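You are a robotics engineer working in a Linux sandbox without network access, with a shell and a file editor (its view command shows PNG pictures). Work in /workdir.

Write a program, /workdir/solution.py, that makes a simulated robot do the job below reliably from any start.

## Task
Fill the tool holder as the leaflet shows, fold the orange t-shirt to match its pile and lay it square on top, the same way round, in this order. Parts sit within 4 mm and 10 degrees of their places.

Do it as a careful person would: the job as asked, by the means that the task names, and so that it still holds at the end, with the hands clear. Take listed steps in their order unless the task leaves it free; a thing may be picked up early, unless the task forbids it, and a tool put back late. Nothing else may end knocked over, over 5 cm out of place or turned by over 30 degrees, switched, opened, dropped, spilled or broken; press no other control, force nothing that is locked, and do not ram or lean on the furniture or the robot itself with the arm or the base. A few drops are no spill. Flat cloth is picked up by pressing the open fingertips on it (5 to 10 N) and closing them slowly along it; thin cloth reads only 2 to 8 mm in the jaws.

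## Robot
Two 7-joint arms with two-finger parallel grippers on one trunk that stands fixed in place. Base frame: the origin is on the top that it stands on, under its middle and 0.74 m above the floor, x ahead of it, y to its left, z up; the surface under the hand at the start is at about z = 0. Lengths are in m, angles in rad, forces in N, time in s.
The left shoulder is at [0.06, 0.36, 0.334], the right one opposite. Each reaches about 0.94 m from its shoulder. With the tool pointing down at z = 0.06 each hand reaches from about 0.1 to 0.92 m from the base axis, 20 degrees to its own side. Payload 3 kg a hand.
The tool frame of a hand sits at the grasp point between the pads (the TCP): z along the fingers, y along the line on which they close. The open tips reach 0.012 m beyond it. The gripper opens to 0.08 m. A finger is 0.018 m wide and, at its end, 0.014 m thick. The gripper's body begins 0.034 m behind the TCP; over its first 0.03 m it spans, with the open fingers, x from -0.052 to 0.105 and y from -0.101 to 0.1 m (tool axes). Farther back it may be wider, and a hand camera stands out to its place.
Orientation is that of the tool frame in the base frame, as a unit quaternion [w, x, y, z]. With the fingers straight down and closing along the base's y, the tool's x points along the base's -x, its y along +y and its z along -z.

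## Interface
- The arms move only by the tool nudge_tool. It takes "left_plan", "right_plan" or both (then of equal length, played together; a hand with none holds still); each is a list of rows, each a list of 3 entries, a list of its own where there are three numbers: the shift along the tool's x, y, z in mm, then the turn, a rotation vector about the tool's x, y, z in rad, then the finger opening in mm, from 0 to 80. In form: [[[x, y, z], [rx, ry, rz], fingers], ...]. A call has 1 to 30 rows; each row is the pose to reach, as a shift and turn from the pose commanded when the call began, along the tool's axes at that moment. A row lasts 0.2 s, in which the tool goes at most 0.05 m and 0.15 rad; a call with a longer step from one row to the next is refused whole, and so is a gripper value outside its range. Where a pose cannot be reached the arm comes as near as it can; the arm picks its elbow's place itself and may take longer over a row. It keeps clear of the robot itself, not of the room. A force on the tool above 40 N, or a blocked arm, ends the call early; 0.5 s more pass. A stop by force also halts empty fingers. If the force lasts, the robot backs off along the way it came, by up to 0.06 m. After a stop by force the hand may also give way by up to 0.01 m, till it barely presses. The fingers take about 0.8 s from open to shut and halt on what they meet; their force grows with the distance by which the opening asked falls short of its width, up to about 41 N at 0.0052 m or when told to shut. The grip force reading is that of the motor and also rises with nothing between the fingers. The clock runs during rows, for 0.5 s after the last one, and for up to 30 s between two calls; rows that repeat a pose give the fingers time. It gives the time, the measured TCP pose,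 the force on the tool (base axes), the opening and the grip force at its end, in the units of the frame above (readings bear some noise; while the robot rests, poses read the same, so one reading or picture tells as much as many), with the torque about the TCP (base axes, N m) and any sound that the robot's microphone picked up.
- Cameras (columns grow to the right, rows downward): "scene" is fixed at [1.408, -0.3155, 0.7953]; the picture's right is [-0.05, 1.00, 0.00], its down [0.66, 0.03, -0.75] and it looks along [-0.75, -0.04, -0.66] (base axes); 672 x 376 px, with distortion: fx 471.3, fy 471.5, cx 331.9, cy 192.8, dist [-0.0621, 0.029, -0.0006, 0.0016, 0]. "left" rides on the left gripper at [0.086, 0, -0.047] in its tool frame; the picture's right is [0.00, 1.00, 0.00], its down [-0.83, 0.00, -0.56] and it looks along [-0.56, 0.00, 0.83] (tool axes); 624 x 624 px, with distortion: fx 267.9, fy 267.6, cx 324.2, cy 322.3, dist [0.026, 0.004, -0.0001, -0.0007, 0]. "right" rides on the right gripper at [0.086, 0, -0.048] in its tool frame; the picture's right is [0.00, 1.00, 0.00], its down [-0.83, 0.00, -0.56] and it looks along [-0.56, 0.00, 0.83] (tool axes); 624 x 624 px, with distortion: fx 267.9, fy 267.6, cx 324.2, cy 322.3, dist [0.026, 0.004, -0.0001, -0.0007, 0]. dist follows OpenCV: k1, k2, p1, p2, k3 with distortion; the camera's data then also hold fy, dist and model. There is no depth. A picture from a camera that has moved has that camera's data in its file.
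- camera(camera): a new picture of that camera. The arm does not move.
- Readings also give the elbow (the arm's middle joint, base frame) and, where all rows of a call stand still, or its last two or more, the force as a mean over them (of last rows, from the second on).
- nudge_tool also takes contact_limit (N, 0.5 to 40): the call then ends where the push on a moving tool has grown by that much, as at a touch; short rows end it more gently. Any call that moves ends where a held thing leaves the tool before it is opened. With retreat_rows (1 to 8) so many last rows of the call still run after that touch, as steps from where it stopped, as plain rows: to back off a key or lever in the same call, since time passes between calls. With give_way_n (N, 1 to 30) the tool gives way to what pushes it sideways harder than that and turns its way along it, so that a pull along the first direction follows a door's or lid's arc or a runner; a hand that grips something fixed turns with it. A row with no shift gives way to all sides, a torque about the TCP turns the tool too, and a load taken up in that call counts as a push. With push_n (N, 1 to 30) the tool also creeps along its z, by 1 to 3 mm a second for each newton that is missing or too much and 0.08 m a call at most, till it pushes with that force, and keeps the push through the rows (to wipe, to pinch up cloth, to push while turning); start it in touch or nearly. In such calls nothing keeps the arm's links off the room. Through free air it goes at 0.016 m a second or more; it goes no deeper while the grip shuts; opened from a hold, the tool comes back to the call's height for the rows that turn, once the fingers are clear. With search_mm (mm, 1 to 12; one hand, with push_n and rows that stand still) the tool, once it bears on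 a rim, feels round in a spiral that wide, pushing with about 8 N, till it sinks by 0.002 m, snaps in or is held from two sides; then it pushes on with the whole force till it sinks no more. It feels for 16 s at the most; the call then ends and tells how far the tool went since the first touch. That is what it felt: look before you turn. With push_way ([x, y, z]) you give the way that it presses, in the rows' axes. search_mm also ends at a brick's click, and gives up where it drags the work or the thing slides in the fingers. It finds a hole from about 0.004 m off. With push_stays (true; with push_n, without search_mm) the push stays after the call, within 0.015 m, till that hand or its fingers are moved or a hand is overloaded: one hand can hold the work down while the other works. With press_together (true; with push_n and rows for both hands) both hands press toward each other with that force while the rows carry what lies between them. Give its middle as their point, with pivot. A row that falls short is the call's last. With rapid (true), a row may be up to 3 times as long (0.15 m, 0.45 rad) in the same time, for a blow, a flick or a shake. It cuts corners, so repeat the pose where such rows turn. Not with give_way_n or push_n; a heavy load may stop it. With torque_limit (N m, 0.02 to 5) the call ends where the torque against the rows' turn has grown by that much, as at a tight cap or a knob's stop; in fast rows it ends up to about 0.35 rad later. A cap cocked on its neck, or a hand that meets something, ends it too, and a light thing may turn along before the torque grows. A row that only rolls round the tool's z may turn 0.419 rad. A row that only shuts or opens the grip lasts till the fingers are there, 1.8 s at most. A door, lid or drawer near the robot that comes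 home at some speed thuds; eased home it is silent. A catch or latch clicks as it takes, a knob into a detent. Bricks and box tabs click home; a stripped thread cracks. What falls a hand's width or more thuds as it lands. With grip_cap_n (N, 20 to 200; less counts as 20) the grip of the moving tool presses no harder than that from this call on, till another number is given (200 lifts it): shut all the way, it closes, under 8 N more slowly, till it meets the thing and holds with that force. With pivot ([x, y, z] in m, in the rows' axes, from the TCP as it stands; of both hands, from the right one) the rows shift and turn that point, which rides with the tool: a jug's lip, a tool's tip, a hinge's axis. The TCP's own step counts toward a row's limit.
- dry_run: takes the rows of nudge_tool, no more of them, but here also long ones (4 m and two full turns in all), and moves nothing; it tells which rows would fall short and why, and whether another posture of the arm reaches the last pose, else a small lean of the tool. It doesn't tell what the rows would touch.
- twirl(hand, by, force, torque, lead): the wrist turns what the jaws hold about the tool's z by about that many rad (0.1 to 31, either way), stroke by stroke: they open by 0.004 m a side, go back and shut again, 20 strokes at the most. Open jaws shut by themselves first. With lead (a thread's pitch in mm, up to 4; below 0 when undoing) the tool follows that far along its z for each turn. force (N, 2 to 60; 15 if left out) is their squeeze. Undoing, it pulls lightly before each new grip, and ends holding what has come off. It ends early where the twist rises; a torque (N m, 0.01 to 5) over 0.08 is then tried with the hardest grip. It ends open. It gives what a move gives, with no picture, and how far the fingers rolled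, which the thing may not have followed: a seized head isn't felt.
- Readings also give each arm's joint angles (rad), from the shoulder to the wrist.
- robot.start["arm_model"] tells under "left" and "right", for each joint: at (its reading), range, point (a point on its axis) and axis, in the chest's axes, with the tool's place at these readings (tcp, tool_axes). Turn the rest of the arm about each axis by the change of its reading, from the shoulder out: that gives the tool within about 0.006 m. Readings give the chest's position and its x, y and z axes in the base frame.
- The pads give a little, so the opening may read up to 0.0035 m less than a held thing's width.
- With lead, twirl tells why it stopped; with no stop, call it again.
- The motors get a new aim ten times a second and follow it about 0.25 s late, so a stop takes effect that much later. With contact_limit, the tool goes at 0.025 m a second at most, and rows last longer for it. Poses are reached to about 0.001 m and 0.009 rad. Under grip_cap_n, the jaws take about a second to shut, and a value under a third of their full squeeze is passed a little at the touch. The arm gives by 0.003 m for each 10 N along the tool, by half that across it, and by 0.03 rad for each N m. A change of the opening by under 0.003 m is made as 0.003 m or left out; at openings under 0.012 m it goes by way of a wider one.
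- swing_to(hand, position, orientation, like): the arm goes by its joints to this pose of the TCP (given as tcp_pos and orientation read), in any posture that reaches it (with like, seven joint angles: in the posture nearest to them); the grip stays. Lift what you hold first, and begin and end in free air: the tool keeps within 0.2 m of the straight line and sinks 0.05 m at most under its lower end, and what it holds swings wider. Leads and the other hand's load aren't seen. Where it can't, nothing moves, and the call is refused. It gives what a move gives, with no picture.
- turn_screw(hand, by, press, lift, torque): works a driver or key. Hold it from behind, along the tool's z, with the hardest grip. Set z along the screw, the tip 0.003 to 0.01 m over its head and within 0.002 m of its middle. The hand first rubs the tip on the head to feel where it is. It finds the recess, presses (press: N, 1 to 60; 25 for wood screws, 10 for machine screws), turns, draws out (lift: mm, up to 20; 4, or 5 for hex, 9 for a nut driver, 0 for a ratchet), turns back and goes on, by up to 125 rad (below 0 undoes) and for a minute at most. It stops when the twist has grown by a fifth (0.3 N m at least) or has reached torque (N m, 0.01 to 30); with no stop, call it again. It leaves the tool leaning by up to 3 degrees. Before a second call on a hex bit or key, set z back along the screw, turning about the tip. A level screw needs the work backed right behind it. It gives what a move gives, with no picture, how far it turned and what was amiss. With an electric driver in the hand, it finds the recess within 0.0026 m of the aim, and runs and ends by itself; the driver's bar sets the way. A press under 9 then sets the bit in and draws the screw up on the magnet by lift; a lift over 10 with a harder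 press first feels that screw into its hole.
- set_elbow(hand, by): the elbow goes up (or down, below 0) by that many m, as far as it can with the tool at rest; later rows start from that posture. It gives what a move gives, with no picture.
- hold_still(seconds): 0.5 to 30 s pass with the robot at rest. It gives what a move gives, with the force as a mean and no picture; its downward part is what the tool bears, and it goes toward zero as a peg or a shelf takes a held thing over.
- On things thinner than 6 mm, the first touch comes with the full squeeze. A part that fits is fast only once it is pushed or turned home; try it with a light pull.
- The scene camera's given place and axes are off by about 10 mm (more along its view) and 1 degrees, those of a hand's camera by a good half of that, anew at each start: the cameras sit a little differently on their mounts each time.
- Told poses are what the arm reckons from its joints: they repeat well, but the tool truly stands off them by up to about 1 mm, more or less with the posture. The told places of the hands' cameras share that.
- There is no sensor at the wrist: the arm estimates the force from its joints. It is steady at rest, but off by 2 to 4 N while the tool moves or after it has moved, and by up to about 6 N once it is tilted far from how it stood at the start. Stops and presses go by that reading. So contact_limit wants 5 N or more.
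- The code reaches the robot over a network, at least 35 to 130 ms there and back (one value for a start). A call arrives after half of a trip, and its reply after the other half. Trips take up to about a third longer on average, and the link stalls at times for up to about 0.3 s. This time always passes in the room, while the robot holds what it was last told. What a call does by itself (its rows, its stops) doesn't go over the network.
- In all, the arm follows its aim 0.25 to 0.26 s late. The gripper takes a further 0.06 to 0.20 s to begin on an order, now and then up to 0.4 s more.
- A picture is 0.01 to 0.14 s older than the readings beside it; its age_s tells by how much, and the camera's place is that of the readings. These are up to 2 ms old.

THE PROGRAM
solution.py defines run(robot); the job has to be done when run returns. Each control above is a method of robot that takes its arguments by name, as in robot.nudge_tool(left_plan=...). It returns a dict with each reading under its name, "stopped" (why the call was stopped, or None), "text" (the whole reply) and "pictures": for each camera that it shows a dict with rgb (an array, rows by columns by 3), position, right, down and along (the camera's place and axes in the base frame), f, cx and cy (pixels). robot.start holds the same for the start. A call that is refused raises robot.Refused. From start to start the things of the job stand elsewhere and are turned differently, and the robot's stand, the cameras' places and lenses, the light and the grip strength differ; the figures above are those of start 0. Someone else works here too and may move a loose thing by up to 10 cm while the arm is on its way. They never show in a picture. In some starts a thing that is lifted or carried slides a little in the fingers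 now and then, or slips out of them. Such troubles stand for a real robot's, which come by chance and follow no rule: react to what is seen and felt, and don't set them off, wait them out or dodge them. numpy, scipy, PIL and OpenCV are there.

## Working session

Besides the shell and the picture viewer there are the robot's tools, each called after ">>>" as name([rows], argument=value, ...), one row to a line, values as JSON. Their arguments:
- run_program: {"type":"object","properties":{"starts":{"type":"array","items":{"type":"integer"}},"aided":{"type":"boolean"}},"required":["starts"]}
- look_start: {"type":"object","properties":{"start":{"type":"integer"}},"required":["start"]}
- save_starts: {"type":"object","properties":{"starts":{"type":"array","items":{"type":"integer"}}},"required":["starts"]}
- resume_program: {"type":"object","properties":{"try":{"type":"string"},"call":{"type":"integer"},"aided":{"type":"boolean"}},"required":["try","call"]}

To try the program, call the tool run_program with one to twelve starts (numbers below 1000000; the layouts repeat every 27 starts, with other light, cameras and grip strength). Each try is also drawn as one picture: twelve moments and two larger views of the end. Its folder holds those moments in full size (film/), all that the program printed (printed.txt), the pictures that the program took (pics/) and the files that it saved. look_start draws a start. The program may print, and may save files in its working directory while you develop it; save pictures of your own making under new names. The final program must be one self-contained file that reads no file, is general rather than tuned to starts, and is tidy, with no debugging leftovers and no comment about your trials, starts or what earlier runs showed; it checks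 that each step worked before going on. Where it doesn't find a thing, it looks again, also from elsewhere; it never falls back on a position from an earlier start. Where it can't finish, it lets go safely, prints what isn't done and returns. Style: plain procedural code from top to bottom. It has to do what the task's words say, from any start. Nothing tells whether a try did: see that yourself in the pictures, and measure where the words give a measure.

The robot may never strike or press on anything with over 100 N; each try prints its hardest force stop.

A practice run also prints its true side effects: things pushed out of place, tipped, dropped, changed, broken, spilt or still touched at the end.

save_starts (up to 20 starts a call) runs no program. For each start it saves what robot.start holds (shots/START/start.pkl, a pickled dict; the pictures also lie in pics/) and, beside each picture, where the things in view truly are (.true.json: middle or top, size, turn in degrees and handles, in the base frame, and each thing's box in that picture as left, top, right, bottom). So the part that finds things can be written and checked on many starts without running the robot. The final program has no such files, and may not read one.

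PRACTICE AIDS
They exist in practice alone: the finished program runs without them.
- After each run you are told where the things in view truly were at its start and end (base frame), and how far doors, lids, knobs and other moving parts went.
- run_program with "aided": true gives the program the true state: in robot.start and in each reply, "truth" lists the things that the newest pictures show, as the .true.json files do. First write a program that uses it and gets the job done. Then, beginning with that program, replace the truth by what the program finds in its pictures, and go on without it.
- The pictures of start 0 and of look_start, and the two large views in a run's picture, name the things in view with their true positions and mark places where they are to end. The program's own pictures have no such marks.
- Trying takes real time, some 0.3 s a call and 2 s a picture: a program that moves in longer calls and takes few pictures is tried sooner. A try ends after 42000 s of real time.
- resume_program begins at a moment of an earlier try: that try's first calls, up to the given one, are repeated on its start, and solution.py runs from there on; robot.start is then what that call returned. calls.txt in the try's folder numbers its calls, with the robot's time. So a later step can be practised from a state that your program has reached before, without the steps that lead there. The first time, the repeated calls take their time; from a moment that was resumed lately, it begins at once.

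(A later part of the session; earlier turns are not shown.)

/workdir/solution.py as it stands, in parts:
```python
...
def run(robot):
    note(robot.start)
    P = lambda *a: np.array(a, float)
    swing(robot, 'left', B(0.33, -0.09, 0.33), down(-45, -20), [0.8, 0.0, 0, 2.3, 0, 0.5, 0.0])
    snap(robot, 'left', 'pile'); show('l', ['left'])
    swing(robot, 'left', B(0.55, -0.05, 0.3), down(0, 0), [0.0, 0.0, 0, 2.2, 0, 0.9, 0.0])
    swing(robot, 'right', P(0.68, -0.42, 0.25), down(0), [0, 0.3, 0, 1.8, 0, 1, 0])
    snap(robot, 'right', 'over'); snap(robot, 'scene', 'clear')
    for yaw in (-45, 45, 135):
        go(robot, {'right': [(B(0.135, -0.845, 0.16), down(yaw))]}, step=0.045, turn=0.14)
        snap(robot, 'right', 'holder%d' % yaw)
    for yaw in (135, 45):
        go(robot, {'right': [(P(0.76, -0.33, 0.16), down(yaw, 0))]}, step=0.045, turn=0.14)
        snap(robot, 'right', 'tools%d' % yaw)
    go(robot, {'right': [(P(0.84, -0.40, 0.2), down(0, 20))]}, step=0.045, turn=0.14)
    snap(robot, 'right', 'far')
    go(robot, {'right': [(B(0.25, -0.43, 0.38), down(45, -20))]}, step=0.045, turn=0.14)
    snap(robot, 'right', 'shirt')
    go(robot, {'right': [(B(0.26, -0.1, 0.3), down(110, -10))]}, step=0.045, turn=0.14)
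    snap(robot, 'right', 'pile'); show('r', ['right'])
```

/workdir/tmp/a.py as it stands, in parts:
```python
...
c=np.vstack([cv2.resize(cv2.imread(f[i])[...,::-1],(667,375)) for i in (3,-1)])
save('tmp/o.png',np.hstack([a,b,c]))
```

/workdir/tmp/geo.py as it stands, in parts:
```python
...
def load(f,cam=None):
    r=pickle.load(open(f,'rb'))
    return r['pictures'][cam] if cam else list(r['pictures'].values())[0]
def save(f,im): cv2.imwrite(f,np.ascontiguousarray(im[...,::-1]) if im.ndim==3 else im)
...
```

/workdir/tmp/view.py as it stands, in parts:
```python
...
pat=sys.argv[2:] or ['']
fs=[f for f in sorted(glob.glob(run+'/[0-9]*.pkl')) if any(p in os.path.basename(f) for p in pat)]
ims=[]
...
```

>>> run_program(starts=[0,1], aided=true)

```text
start 0: the program ran to its end; ended at 25 s after 22 calls; force stops 0; side effects: none; picture: runs/015_start0/film.png
truly, at the start (base frame, m): chalk reel middle [0.889, -0.318, 0.016], turned 146.0 degrees; pocket tape middle [0.819, -0.397, 0.015], turned 154.0 degrees; plumb bob middle [0.751, -0.326, 0.013], turned 144.0 degrees; white crayon middle [0.712, -0.28, 0.009], turned 130.0 degrees; black crayon middle [0.705, -0.201, 0.009], turned 123.0 degrees; chalk flask middle [0.895, -0.466, 0.051], turned 118.0 degrees; orange t-shirt middle [0.418, -0.19, 0.002], its own corners (two of the hem, then the upper outer ends) [[0.473, 0.122, 0.002], [0.73, -0.136, 0.003], [0.522, -0.474, 0.003], [0.134, -0.086, 0.003]], the middle of its top edge [0.26, -0.349, 0.002], 100% lying open; tool holder leaflet middle [0.633, -0.743, 0.133], turned 149.0 degrees
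truly, at the end (base frame, m): chalk reel middle [0.889, -0.318, 0.016], turned 146.0 degrees; pocket tape middle [0.819, -0.397, 0.015], turned 154.0 degrees; plumb bob middle [0.751, -0.326, 0.013], turned 144.0 degrees; white crayon middle [0.712, -0.28, 0.009], turned 130.0 degrees; black crayon middle [0.705, -0.201, 0.009], turned 123.0 degrees; chalk flask middle [0.895, -0.466, 0.051], turned 118.0 degrees; orange t-shirt middle [0.418, -0.19, 0.002], its own corners (two of the hem, then the upper outer ends) [[0.473, 0.122, 0.002], [0.73, -0.136, 0.003], [0.522, -0.474, 0.003], [0.134, -0.086, 0.003]], the middle of its top edge [0.26, -0.349, 0.002], 100% lying open; folded orange t-shirt middle [0.205, 0.213, 0.031], turned 135.0 degrees; folded orange t-shirt middle [0.209, 0.213, 0.01], turned 133.0 degrees
l left uvz [ 0.3302 -0.0902  0.3301] F [0.9, -0.8, 1.3] w 0.08 g 0.1 q [0.625, -0.536, 0.068, 2.557, -0.009, 1.464, -0.106]
r right uvz [ 0.2597 -0.0985  0.3008] F [-1.0, 1.1, -0.8] w 0.08 g 0.1 q [0.674, 0.002, 0.545, 2.126, -0.119, 1.152, -0.649]

start 1: the program ran to its end; ended at 27 s after 22 calls; force stops 0; side effects: none; picture: runs/015_start1/film.png
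truly, at the start (base frame, m): chalk reel middle [0.921, -0.351, 0.016], turned 121.0 degrees; pocket tape middle [0.82, -0.408, 0.015], turned 146.0 degrees; plumb bob middle [0.765, -0.315, 0.013], turned 134.0 degrees; white crayon middle [0.716, -0.288, 0.009], turned 134.0 degrees; black crayon middle [0.665, -0.28, 0.009], turned 128.0 degrees; chalk flask middle [0.886, -0.477, 0.051], turned 122.0 degrees; orange t-shirt middle [0.418, -0.19, 0.002], its own corners (two of the hem, then the upper outer ends) [[0.473, 0.122, 0.002], [0.73, -0.136, 0.003], [0.522, -0.474, 0.003], [0.134, -0.086, 0.003]], the middle of its top edge [0.259, -0.349, 0.002], 100% lying open; tool holder leaflet middle [0.605, -0.712, 0.133], turned 139.0 degrees
truly, at the end (base frame, m): chalk reel middle [0.921, -0.351, 0.016], turned 121.0 degrees; pocket tape middle [0.82, -0.408, 0.015], turned 146.0 degrees; plumb bob middle [0.765, -0.315, 0.013], turned 134.0 degrees; white crayon middle [0.716, -0.288, 0.009], turned 134.0 degrees; black crayon middle [0.665, -0.28, 0.009], turned 128.0 degrees; chalk flask middle [0.886, -0.477, 0.051], turned 122.0 degrees; orange t-shirt middle [0.418, -0.19, 0.002], its own corners (two of the hem, then the upper outer ends) [[0.473, 0.122, 0.002], [0.73, -0.136, 0.003], [0.522, -0.474, 0.003], [0.134, -0.086, 0.003]], the middle of its top edge [0.259, -0.349, 0.002], 100% lying open; folded orange t-shirt middle [0.169, 0.154, 0.031], turned 123.0 degrees; folded orange t-shirt middle [0.169, 0.156, 0.01], turned 121.0 degrees
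l left uvz [ 0.3298 -0.0894  0.33  ] F [1.0, 0.9, 0.3] w 0.0799 g 0.1 q [0.637, -0.538, 0.052, 2.559, -0.009, 1.468, -0.11]
r right uvz [ 0.2592 -0.0994  0.3016] F [1.6, -1.0, 0.5] w 0.0799 g 0.0 q [0.651, -0.003, 0.565, 2.128, -0.113, 1.154, -0.654]
```

```bash
cd /workdir; cat > tmp/raw.py <<'E'
import sys,glob,os; sys.path.insert(0,'tmp')
from geo import *
run=sys.argv[1]; size=int(sys.argv[2]); pat=sys.argv[3:] or ['']
fs=[f for f in sorted(glob.glob(run+'/[0-9]*.pkl')) if any(p in os.path.basename(f) for p in pat)]
ims=[]
for f in fs:
    p=load(f); im=p['rgb']
    if im.shape[0]!=im.shape[1]: im=cv2.copyMakeBorder(im,0,im.shape[1]-im.shape[0],0,0,0)
    im=cv2.resize(im,(size,size),interpolation=cv2.INTER_AREA)
    cv2.putText(im,f.split('/')[1][4:]+' '+os.path.basename(f)[:-4],(5,size-8),0,0.45,(0,255,255),1); ims.append(im)
w=min(len(ims),1700//size)
while len(ims)%w: ims.append(ims[0]*0)
save('tmp/o.png',np.vstack([np.hstack(ims[i:i+w]) for i in range(0,len(ims),w)]))
E
python3 tmp/raw.py runs/015_start1 400
```

```text
(no output)
```

View /workdir/tmp/o.png

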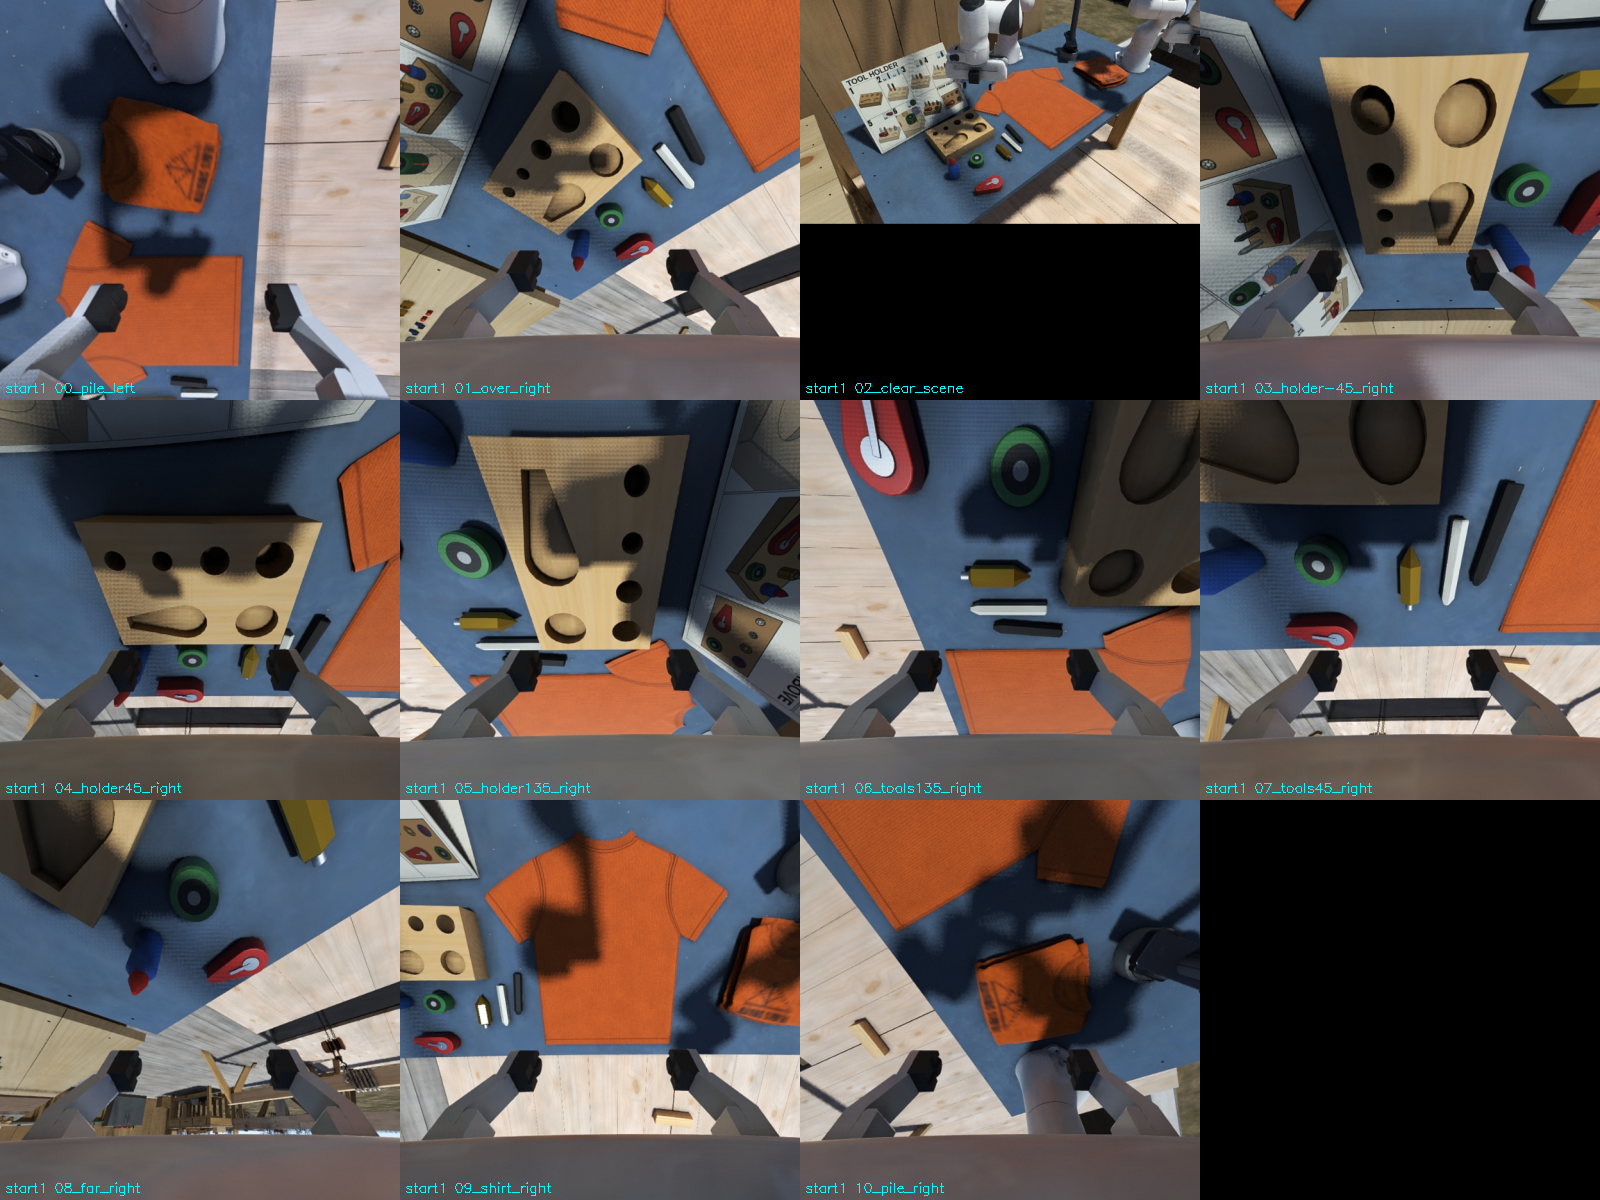

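```bash
cd /workdir; sed -i "s/; show('l', \['left'\])//; s/; show('r', \['right'\])//" solution.py; tail -16 solution.py | head -5
```

```text
    snap(robot, 'left', 'pile')
    swing(robot, 'left', B(0.55, -0.05, 0.3), down(0, 0), [0.0, 0.0, 0, 2.2, 0, 0.9, 0.0])
    swing(robot, 'right', P(0.68, -0.42, 0.25), down(0), [0, 0.3, 0, 1.8, 0, 1, 0])
    snap(robot, 'right', 'over'); snap(robot, 'scene', 'clear')
    for yaw in (-45, 45, 135):
```

>>> run_program(starts=[2,3,4,5,6,7,8,9,10,11,12,13], aided=true)

```text
start 2: the program ran to its end; ended at 28 s after 22 calls; force stops 0; side effects: none; picture: runs/016_start2/film.png
truly, at the start (base frame, m): chalk reel middle [0.88, -0.347, 0.016], turned 143.0 degrees; pocket tape middle [0.802, -0.402, 0.015], turned 140.0 degrees; plumb bob middle [0.751, -0.324, 0.013], turned 132.0 degrees; white crayon middle [0.741, -0.263, 0.009], turned 135.0 degrees; black crayon middle [0.661, -0.269, 0.009], turned 133.0 degrees; chalk flask middle [0.9, -0.477, 0.051], turned 157.0 degrees; orange t-shirt middle [0.418, -0.19, 0.002], its own corners (two of the hem, then the upper outer ends) [[0.473, 0.122, 0.002], [0.73, -0.136, 0.003], [0.522, -0.474, 0.003], [0.134, -0.086, 0.003]], the middle of its top edge [0.259, -0.349, 0.002], 100% lying open; tool holder leaflet middle [0.52, -0.769, 0.133], turned 137.0 degrees
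truly, at the end (base frame, m): chalk reel middle [0.88, -0.347, 0.016], turned 143.0 degrees; pocket tape middle [0.802, -0.402, 0.015], turned 140.0 degrees; plumb bob middle [0.751, -0.324, 0.013], turned 132.0 degrees; white crayon middle [0.741, -0.263, 0.009], turned 135.0 degrees; black crayon middle [0.661, -0.269, 0.009], turned 133.0 degrees; chalk flask middle [0.9, -0.477, 0.051], turned 157.0 degrees; orange t-shirt middle [0.418, -0.19, 0.002], its own corners (two of the hem, then the upper outer ends) [[0.473, 0.122, 0.002], [0.73, -0.136, 0.003], [0.522, -0.474, 0.003], [0.134, -0.086, 0.003]], the middle of its top edge [0.259, -0.349, 0.002], 100% lying open; folded orange t-shirt middle [0.165, 0.164, 0.031], turned 130.0 degrees; folded orange t-shirt middle [0.166, 0.167, 0.01], turned 127.0 degrees

start 3: the program ran to its end; ended at 27 s after 22 calls; force stops 0; side effects: none; picture: runs/016_start3/film.png
truly, at the start (base frame, m): chalk reel middle [0.875, -0.331, 0.016], turned 138.0 degrees; pocket tape middle [0.825, -0.422, 0.015], turned 147.0 degrees; plumb bob middle [0.768, -0.311, 0.013], turned 125.0 degrees; white crayon middle [0.75, -0.253, 0.009], turned 130.0 degrees; black crayon middle [0.645, -0.344, 0.009], turned 133.0 degrees; chalk flask middle [0.867, -0.498, 0.051], turned 106.0 degrees; orange t-shirt middle [0.418, -0.19, 0.002], its own corners (two of the hem, then the upper outer ends) [[0.473, 0.122, 0.002], [0.73, -0.136, 0.003], [0.522, -0.474, 0.003], [0.134, -0.086, 0.003]], the middle of its top edge [0.26, -0.349, 0.002], 100% lying open; tool holder leaflet middle [0.579, -0.757, 0.133], turned 131.0 degrees
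truly, at the end (base frame, m): chalk reel middle [0.875, -0.331, 0.016], turned 138.0 degrees; pocket tape middle [0.825, -0.422, 0.015], turned 147.0 degrees; plumb bob middle [0.768, -0.311, 0.013], turned 125.0 degrees; white crayon middle [0.75, -0.253, 0.009], turned 130.0 degrees; black crayon middle [0.645, -0.344, 0.009], turned 133.0 degrees; chalk flask middle [0.867, -0.498, 0.051], turned 106.0 degrees; orange t-shirt middle [0.418, -0.19, 0.002], its own corners (two of the hem, then the upper outer ends) [[0.473, 0.122, 0.002], [0.73, -0.136, 0.003], [0.522, -0.474, 0.003], [0.134, -0.086, 0.003]], the middle of its top edge [0.26, -0.349, 0.002], 100% lying open; folded orange t-shirt middle [0.178, 0.14, 0.031], turned 127.0 degrees; folded orange t-shirt middle [0.177, 0.144, 0.01], turned 124.0 degrees

start 4: the program ran to its end; ended at 29 s after 22 calls; force stops 0; side effects: none; picture: runs/016_start4/film.png
truly, at the start (base frame, m): chalk reel middle [0.917, -0.369, 0.016], turned 139.0 degrees; pocket tape middle [0.826, -0.398, 0.015], turned 112.0 degrees; plumb bob middle [0.774, -0.309, 0.013], turned 143.0 degrees; white crayon middle [0.713, -0.285, 0.009], turned 137.0 degrees; black crayon middle [0.685, -0.227, 0.009], turned 123.0 degrees; chalk flask middle [0.882, -0.496, 0.051], turned 157.0 degrees; orange t-shirt middle [0.418, -0.19, 0.002], its own corners (two of the hem, then the upper outer ends) [[0.473, 0.122, 0.002], [0.73, -0.136, 0.003], [0.522, -0.474, 0.003], [0.134, -0.086, 0.003]], the middle of its top edge [0.259, -0.349, 0.002], 100% lying open; tool holder leaflet middle [0.477, -0.733, 0.133], turned 142.0 degrees
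truly, at the end (base frame, m): chalk reel middle [0.917, -0.369, 0.016], turned 139.0 degrees; pocket tape middle [0.826, -0.398, 0.015], turned 112.0 degrees; plumb bob middle [0.774, -0.309, 0.013], turned 143.0 degrees; white crayon middle [0.713, -0.285, 0.009], turned 137.0 degrees; black crayon middle [0.685, -0.227, 0.009], turned 123.0 degrees; chalk flask middle [0.882, -0.496, 0.051], turned 157.0 degrees; orange t-shirt middle [0.418, -0.19, 0.002], its own corners (two of the hem, then the upper outer ends) [[0.473, 0.122, 0.002], [0.73, -0.136, 0.003], [0.522, -0.474, 0.003], [0.134, -0.086, 0.003]], the middle of its top edge [0.259, -0.349, 0.002], 100% lying open; folded orange t-shirt middle [0.173, 0.157, 0.031], turned 114.0 degrees; folded orange t-shirt middle [0.179, 0.153, 0.01], turned 111.0 degrees

start 5: the program ran to its end; ended at 26 s after 22 calls; force stops 0; side effects: none; picture: runs/016_start5/film.png
truly, at the start (base frame, m): chalk reel middle [0.891, -0.337, 0.016], turned 147.0 degrees; pocket tape middle [0.812, -0.389, 0.015], turned 144.0 degrees; plumb bob middle [0.76, -0.316, 0.013], turned 138.0 degrees; white crayon middle [0.713, -0.276, 0.009], turned 137.0 degrees; black crayon middle [0.635, -0.296, 0.009], turned 135.0 degrees; chalk flask middle [0.874, -0.427, 0.051], turned 129.0 degrees; orange t-shirt middle [0.418, -0.19, 0.002], its own corners (two of the hem, then the upper outer ends) [[0.473, 0.122, 0.002], [0.73, -0.136, 0.003], [0.522, -0.474, 0.003], [0.134, -0.086, 0.003]], the middle of its top edge [0.26, -0.349, 0.002], 100% lying open; tool holder leaflet middle [0.521, -0.744, 0.133], turned 118.0 degrees
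truly, at the end (base frame, m): chalk reel middle [0.891, -0.337, 0.016], turned 147.0 degrees; pocket tape middle [0.812, -0.389, 0.015], turned 144.0 degrees; plumb bob middle [0.76, -0.316, 0.013], turned 138.0 degrees; white crayon middle [0.713, -0.276, 0.009], turned 137.0 degrees; black crayon middle [0.635, -0.296, 0.009], turned 135.0 degrees; chalk flask middle [0.874, -0.427, 0.051], turned 129.0 degrees; orange t-shirt middle [0.418, -0.19, 0.002], its own corners (two of the hem, then the upper outer ends) [[0.473, 0.122, 0.002], [0.73, -0.136, 0.003], [0.522, -0.474, 0.003], [0.134, -0.086, 0.003]], the middle of its top edge [0.26, -0.349, 0.002], 100% lying open; folded orange t-shirt middle [0.169, 0.156, 0.031], turned 120.0 degrees; folded orange t-shirt middle [0.171, 0.157, 0.01], turned 118.0 degrees

start 6: the program ran to its end; ended at 28 s after 22 calls; force stops 0; side effects: none; picture: runs/016_start6/film.png
truly, at the start (base frame, m): chalk reel middle [0.949, -0.332, 0.016], turned 126.0 degrees; pocket tape middle [0.844, -0.376, 0.015], turned 126.0 degrees; plumb bob middle [0.795, -0.298, 0.013], turned 125.0 degrees; white crayon middle [0.74, -0.251, 0.009], turned 135.0 degrees; black crayon middle [0.676, -0.253, 0.009], turned 134.0 degrees; chalk flask middle [0.918, -0.465, 0.051], turned 134.0 degrees; orange t-shirt middle [0.453, -0.155, 0.002], its own corners (two of the hem, then the upper outer ends) [[0.508, 0.158, 0.002], [0.766, -0.1, 0.003], [0.558, -0.439, 0.003], [0.169, -0.051, 0.003]], the middle of its top edge [0.295, -0.313, 0.002], 100% lying open; tool holder leaflet middle [0.66, -0.696, 0.133], turned 141.0 degrees
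truly, at the end (base frame, m): chalk reel middle [0.949, -0.332, 0.016], turned 126.0 degrees; pocket tape middle [0.844, -0.376, 0.015], turned 126.0 degrees; plumb bob middle [0.795, -0.298, 0.013], turned 125.0 degrees; white crayon middle [0.74, -0.251, 0.009], turned 135.0 degrees; black crayon middle [0.676, -0.253, 0.009], turned 134.0 degrees; chalk flask middle [0.918, -0.465, 0.051], turned 134.0 degrees; orange t-shirt middle [0.453, -0.155, 0.002], its own corners (two of the hem, then the upper outer ends) [[0.508, 0.158, 0.002], [0.766, -0.1, 0.003], [0.558, -0.439, 0.003], [0.169, -0.051, 0.003]], the middle of its top edge [0.295, -0.313, 0.002], 100% lying open; folded orange t-shirt middle [0.157, 0.16, 0.031], turned 141.0 degrees; folded orange t-shirt middle [0.161, 0.155, 0.01], turned 139.0 degrees

start 7: the program ran to its end; ended at 27 s after 22 calls; force stops 0; side effects: none; picture: runs/016_start7/film.png
truly, at the start (base frame, m): chalk reel middle [0.879, -0.31, 0.016], turned 119.0 degrees; pocket tape middle [0.827, -0.38, 0.015], turned 128.0 degrees; plumb bob middle [0.765, -0.342, 0.013], turned 133.0 degrees; white crayon middle [0.68, -0.334, 0.009], turned 123.0 degrees; black crayon middle [0.61, -0.294, 0.009], turned 129.0 degrees; chalk flask middle [0.902, -0.42, 0.051], turned 171.0 degrees; orange t-shirt middle [0.418, -0.19, 0.002], its own corners (two of the hem, then the upper outer ends) [[0.473, 0.122, 0.002], [0.73, -0.136, 0.003], [0.522, -0.474, 0.003], [0.134, -0.086, 0.003]], the middle of its top edge [0.26, -0.349, 0.002], 100% lying open; tool holder leaflet middle [0.473, -0.727, 0.133], turned 125.0 degrees
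truly, at the end (base frame, m): chalk reel middle [0.879, -0.31, 0.016], turned 119.0 degrees; pocket tape middle [0.827, -0.38, 0.015], turned 128.0 degrees; plumb bob middle [0.765, -0.342, 0.013], turned 133.0 degrees; white crayon middle [0.68, -0.334, 0.009], turned 123.0 degrees; black crayon middle [0.61, -0.294, 0.009], turned 129.0 degrees; chalk flask middle [0.902, -0.42, 0.051], turned 171.0 degrees; orange t-shirt middle [0.418, -0.19, 0.002], its own corners (two of the hem, then the upper outer ends) [[0.473, 0.122, 0.002], [0.73, -0.136, 0.003], [0.522, -0.474, 0.003], [0.134, -0.086, 0.003]], the middle of its top edge [0.26, -0.349, 0.002], 100% lying open; folded orange t-shirt middle [0.166, 0.161, 0.031], turned 124.0 degrees; folded orange t-shirt middle [0.166, 0.164, 0.01], turned 122.0 degrees

start 8: the program ran to its end; ended at 27 s after 22 calls; force stops 0; side effects: none; picture: runs/016_start8/film.png
truly, at the start (base frame, m): chalk reel middle [0.884, -0.314, 0.016], turned 128.0 degrees; pocket tape middle [0.82, -0.381, 0.015], turned 156.0 degrees; plumb bob middle [0.759, -0.321, 0.013], turned 127.0 degrees; white crayon middle [0.678, -0.322, 0.009], turned 124.0 degrees; black crayon middle [0.698, -0.199, 0.009], turned 127.0 degrees; chalk flask middle [0.898, -0.471, 0.051], turned 151.0 degrees; orange t-shirt middle [0.418, -0.19, 0.002], its own corners (two of the hem, then the upper outer ends) [[0.473, 0.122, 0.002], [0.73, -0.136, 0.003], [0.522, -0.474, 0.003], [0.134, -0.086, 0.003]], the middle of its top edge [0.259, -0.349, 0.002], 100% lying open; tool holder leaflet middle [0.661, -0.74, 0.133], turned 140.0 degrees
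truly, at the end (base frame, m): chalk reel middle [0.884, -0.314, 0.016], turned 128.0 degrees; pocket tape middle [0.82, -0.381, 0.015], turned 156.0 degrees; plumb bob middle [0.759, -0.321, 0.013], turned 127.0 degrees; white crayon middle [0.678, -0.322, 0.009], turned 124.0 degrees; black crayon middle [0.698, -0.199, 0.009], turned 127.0 degrees; chalk flask middle [0.898, -0.471, 0.051], turned 151.0 degrees; orange t-shirt middle [0.418, -0.19, 0.002], its own corners (two of the hem, then the upper outer ends) [[0.473, 0.122, 0.002], [0.73, -0.136, 0.003], [0.522, -0.474, 0.003], [0.134, -0.086, 0.003]], the middle of its top edge [0.259, -0.349, 0.002], 100% lying open; folded orange t-shirt middle [0.249, 0.146, 0.031], turned 137.0 degrees; folded orange t-shirt middle [0.254, 0.144, 0.01], turned 135.0 degrees

start 9: the program ran to its end; ended at 27 s after 22 calls; force stops 0; side effects: none; picture: runs/016_start9/film.png
truly, at the start (base frame, m): chalk reel middle [0.866, -0.312, 0.016], turned 130.0 degrees; pocket tape middle [0.817, -0.407, 0.015], turned 144.0 degrees; plumb bob middle [0.759, -0.342, 0.013], turned 129.0 degrees; white crayon middle [0.686, -0.307, 0.009], turned 131.0 degrees; black crayon middle [0.668, -0.236, 0.009], turned 139.0 degrees; chalk flask middle [0.886, -0.482, 0.051], turned 151.0 degrees; orange t-shirt middle [0.418, -0.19, 0.002], its own corners (two of the hem, then the upper outer ends) [[0.473, 0.122, 0.002], [0.73, -0.136, 0.003], [0.522, -0.474, 0.003], [0.134, -0.086, 0.003]], the middle of its top edge [0.26, -0.349, 0.002], 100% lying open
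truly, at the end (base frame, m): chalk reel middle [0.866, -0.312, 0.016], turned 130.0 degrees; pocket tape middle [0.817, -0.407, 0.015], turned 144.0 degrees; plumb bob middle [0.759, -0.342, 0.013], turned 129.0 degrees; white crayon middle [0.686, -0.307, 0.009], turned 131.0 degrees; black crayon middle [0.668, -0.236, 0.009], turned 139.0 degrees; chalk flask middle [0.886, -0.482, 0.051], turned 151.0 degrees; orange t-shirt middle [0.418, -0.19, 0.002], its own corners (two of the hem, then the upper outer ends) [[0.473, 0.122, 0.002], [0.73, -0.136, 0.003], [0.522, -0.474, 0.003], [0.134, -0.086, 0.003]], the middle of its top edge [0.26, -0.349, 0.002], 100% lying open; folded orange t-shirt middle [0.168, 0.142, 0.031], turned 150.0 degrees; folded orange t-shirt middle [0.176, 0.136, 0.01], turned 147.0 degrees

start 10: the program ran to its end; ended at 27 s after 22 calls; force stops 0; side effects: none; picture: runs/016_start10/film.png
truly, at the start (base frame, m): chalk reel middle [0.861, -0.289, 0.016], turned 144.0 degrees; pocket tape middle [0.837, -0.404, 0.015], turned 118.0 degrees; plumb bob middle [0.75, -0.335, 0.013], turned 138.0 degrees; white crayon middle [0.744, -0.264, 0.009], turned 130.0 degrees; black crayon middle [0.652, -0.271, 0.009], turned 155.0 degrees; chalk flask middle [0.866, -0.541, 0.051], turned 138.0 degrees; orange t-shirt middle [0.418, -0.19, 0.002], its own corners (two of the hem, then the upper outer ends) [[0.473, 0.122, 0.002], [0.73, -0.136, 0.003], [0.522, -0.474, 0.003], [0.134, -0.086, 0.003]], the middle of its top edge [0.259, -0.349, 0.002], 100% lying open; tool holder leaflet middle [0.452, -0.741, 0.133], turned 141.0 degrees
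truly, at the end (base frame, m): chalk reel middle [0.861, -0.289, 0.016], turned 144.0 degrees; pocket tape middle [0.837, -0.404, 0.015], turned 118.0 degrees; plumb bob middle [0.75, -0.335, 0.013], turned 138.0 degrees; white crayon middle [0.744, -0.264, 0.009], turned 130.0 degrees; black crayon middle [0.652, -0.271, 0.009], turned 155.0 degrees; chalk flask middle [0.866, -0.541, 0.051], turned 138.0 degrees; orange t-shirt middle [0.418, -0.19, 0.002], its own corners (two of the hem, then the upper outer ends) [[0.473, 0.122, 0.002], [0.73, -0.136, 0.003], [0.522, -0.474, 0.003], [0.134, -0.086, 0.003]], the middle of its top edge [0.259, -0.349, 0.002], 100% lying open; folded orange t-shirt middle [0.17, 0.148, 0.031], turned 144.0 degrees; folded orange t-shirt middle [0.177, 0.141, 0.01], turned 141.0 degrees

start 11: the program ran to its end; ended at 28 s after 22 calls; force stops 0; side effects: none; picture: runs/016_start11/film.png
truly, at the start (base frame, m): chalk reel middle [0.9, -0.365, 0.016], turned 123.0 degrees; pocket tape middle [0.798, -0.385, 0.015], turned 141.0 degrees; plumb bob middle [0.785, -0.292, 0.013], turned 140.0 degrees; white crayon middle [0.729, -0.274, 0.009], turned 132.0 degrees; black crayon middle [0.624, -0.295, 0.009], turned 116.0 degrees; chalk flask middle [0.878, -0.486, 0.051], turned 130.0 degrees; orange t-shirt middle [0.418, -0.19, 0.002], its own corners (two of the hem, then the upper outer ends) [[0.473, 0.122, 0.002], [0.73, -0.136, 0.003], [0.522, -0.474, 0.003], [0.134, -0.086, 0.003]], the middle of its top edge [0.26, -0.349, 0.002], 100% lying open
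truly, at the end (base frame, m): chalk reel middle [0.9, -0.365, 0.016], turned 123.0 degrees; pocket tape middle [0.798, -0.385, 0.015], turned 141.0 degrees; plumb bob middle [0.785, -0.292, 0.013], turned 140.0 degrees; white crayon middle [0.729, -0.274, 0.009], turned 132.0 degrees; black crayon middle [0.624, -0.295, 0.009], turned 116.0 degrees; chalk flask middle [0.878, -0.486, 0.051], turned 130.0 degrees; orange t-shirt middle [0.418, -0.19, 0.002], its own corners (two of the hem, then the upper outer ends) [[0.473, 0.122, 0.002], [0.73, -0.136, 0.003], [0.522, -0.474, 0.003], [0.134, -0.086, 0.003]], the middle of its top edge [0.26, -0.349, 0.002], 100% lying open; folded orange t-shirt middle [0.176, 0.186, 0.031], turned 120.0 degrees; folded orange t-shirt middle [0.178, 0.186, 0.01], turned 117.0 degrees

start 12: the program ran to its end; ended at 25 s after 22 calls; force stops 0; side effects: none; picture: runs/016_start12/film.png
truly, at the start (base frame, m): chalk reel middle [0.878, -0.307, 0.016], turned 147.0 degrees; pocket tape middle [0.844, -0.413, 0.015], turned 114.0 degrees; plumb bob middle [0.743, -0.328, 0.013], turned 134.0 degrees; white crayon middle [0.683, -0.315, 0.009], turned 127.0 degrees; black crayon middle [0.712, -0.212, 0.009], turned 139.0 degrees; chalk flask middle [0.903, -0.454, 0.051], turned 130.0 degrees; orange t-shirt middle [0.418, -0.19, 0.002], its own corners (two of the hem, then the upper outer ends) [[0.473, 0.122, 0.002], [0.73, -0.136, 0.003], [0.522, -0.474, 0.003], [0.134, -0.086, 0.003]], the middle of its top edge [0.26, -0.349, 0.002], 100% lying open
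truly, at the end (base frame, m): chalk reel middle [0.878, -0.307, 0.016], turned 147.0 degrees; pocket tape middle [0.844, -0.413, 0.015], turned 114.0 degrees; plumb bob middle [0.743, -0.328, 0.013], turned 134.0 degrees; white crayon middle [0.683, -0.315, 0.009], turned 127.0 degrees; black crayon middle [0.712, -0.212, 0.009], turned 139.0 degrees; chalk flask middle [0.903, -0.454, 0.051], turned 130.0 degrees; orange t-shirt middle [0.418, -0.19, 0.002], its own corners (two of the hem, then the upper outer ends) [[0.473, 0.122, 0.002], [0.73, -0.136, 0.003], [0.522, -0.474, 0.003], [0.134, -0.086, 0.003]], the middle of its top edge [0.26, -0.349, 0.002], 100% lying open; folded orange t-shirt middle [0.192, 0.197, 0.031], turned 130.0 degrees; folded orange t-shirt middle [0.193, 0.2, 0.01], turned 127.0 degrees

start 13: the program ran to its end; ended at 27 s after 22 calls; force stops 0; side effects: none; picture: runs/016_start13/film.png
truly, at the start (base frame, m): chalk reel middle [0.888, -0.34, 0.016], turned 153.0 degrees; pocket tape middle [0.791, -0.383, 0.015], turned 123.0 degrees; plumb bob middle [0.745, -0.33, 0.013], turned 127.0 degrees; white crayon middle [0.724, -0.278, 0.009], turned 128.0 degrees; black crayon middle [0.603, -0.312, 0.009], turned 123.0 degrees; chalk flask middle [0.841, -0.451, 0.051], turned 129.0 degrees; orange t-shirt middle [0.418, -0.19, 0.002], its own corners (two of the hem, then the upper outer ends) [[0.473, 0.122, 0.002], [0.73, -0.136, 0.003], [0.522, -0.474, 0.003], [0.134, -0.086, 0.003]], the middle of its top edge [0.26, -0.349, 0.002], 100% lying open; folded orange t-shirt middle [0.226, 0.151, 0.031], turned 134.0 degrees; folded orange t-shirt middle [0.23, 0.152, 0.01], turned 132.0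 degrees
truly, at the end (base frame, m): chalk reel middle [0.888, -0.34, 0.016], turned 153.0 degrees; pocket tape middle [0.791, -0.383, 0.015], turned 123.0 degrees; plumb bob middle [0.745, -0.33, 0.013], turned 127.0 degrees; white crayon middle [0.724, -0.278, 0.009], turned 128.0 degrees; black crayon middle [0.603, -0.312, 0.009], turned 123.0 degrees; chalk flask middle [0.841, -0.451, 0.051], turned 129.0 degrees; orange t-shirt middle [0.418, -0.19, 0.002], its own corners (two of the hem, then the upper outer ends) [[0.473, 0.122, 0.002], [0.73, -0.136, 0.003], [0.522, -0.474, 0.003], [0.134, -0.086, 0.003]], the middle of its top edge [0.26, -0.349, 0.002], 100% lying open; folded orange t-shirt middle [0.226, 0.151, 0.031], turned 134.0 degrees; folded orange t-shirt middle [0.23, 0.152, 0.01], turned 132.0 degrees
```

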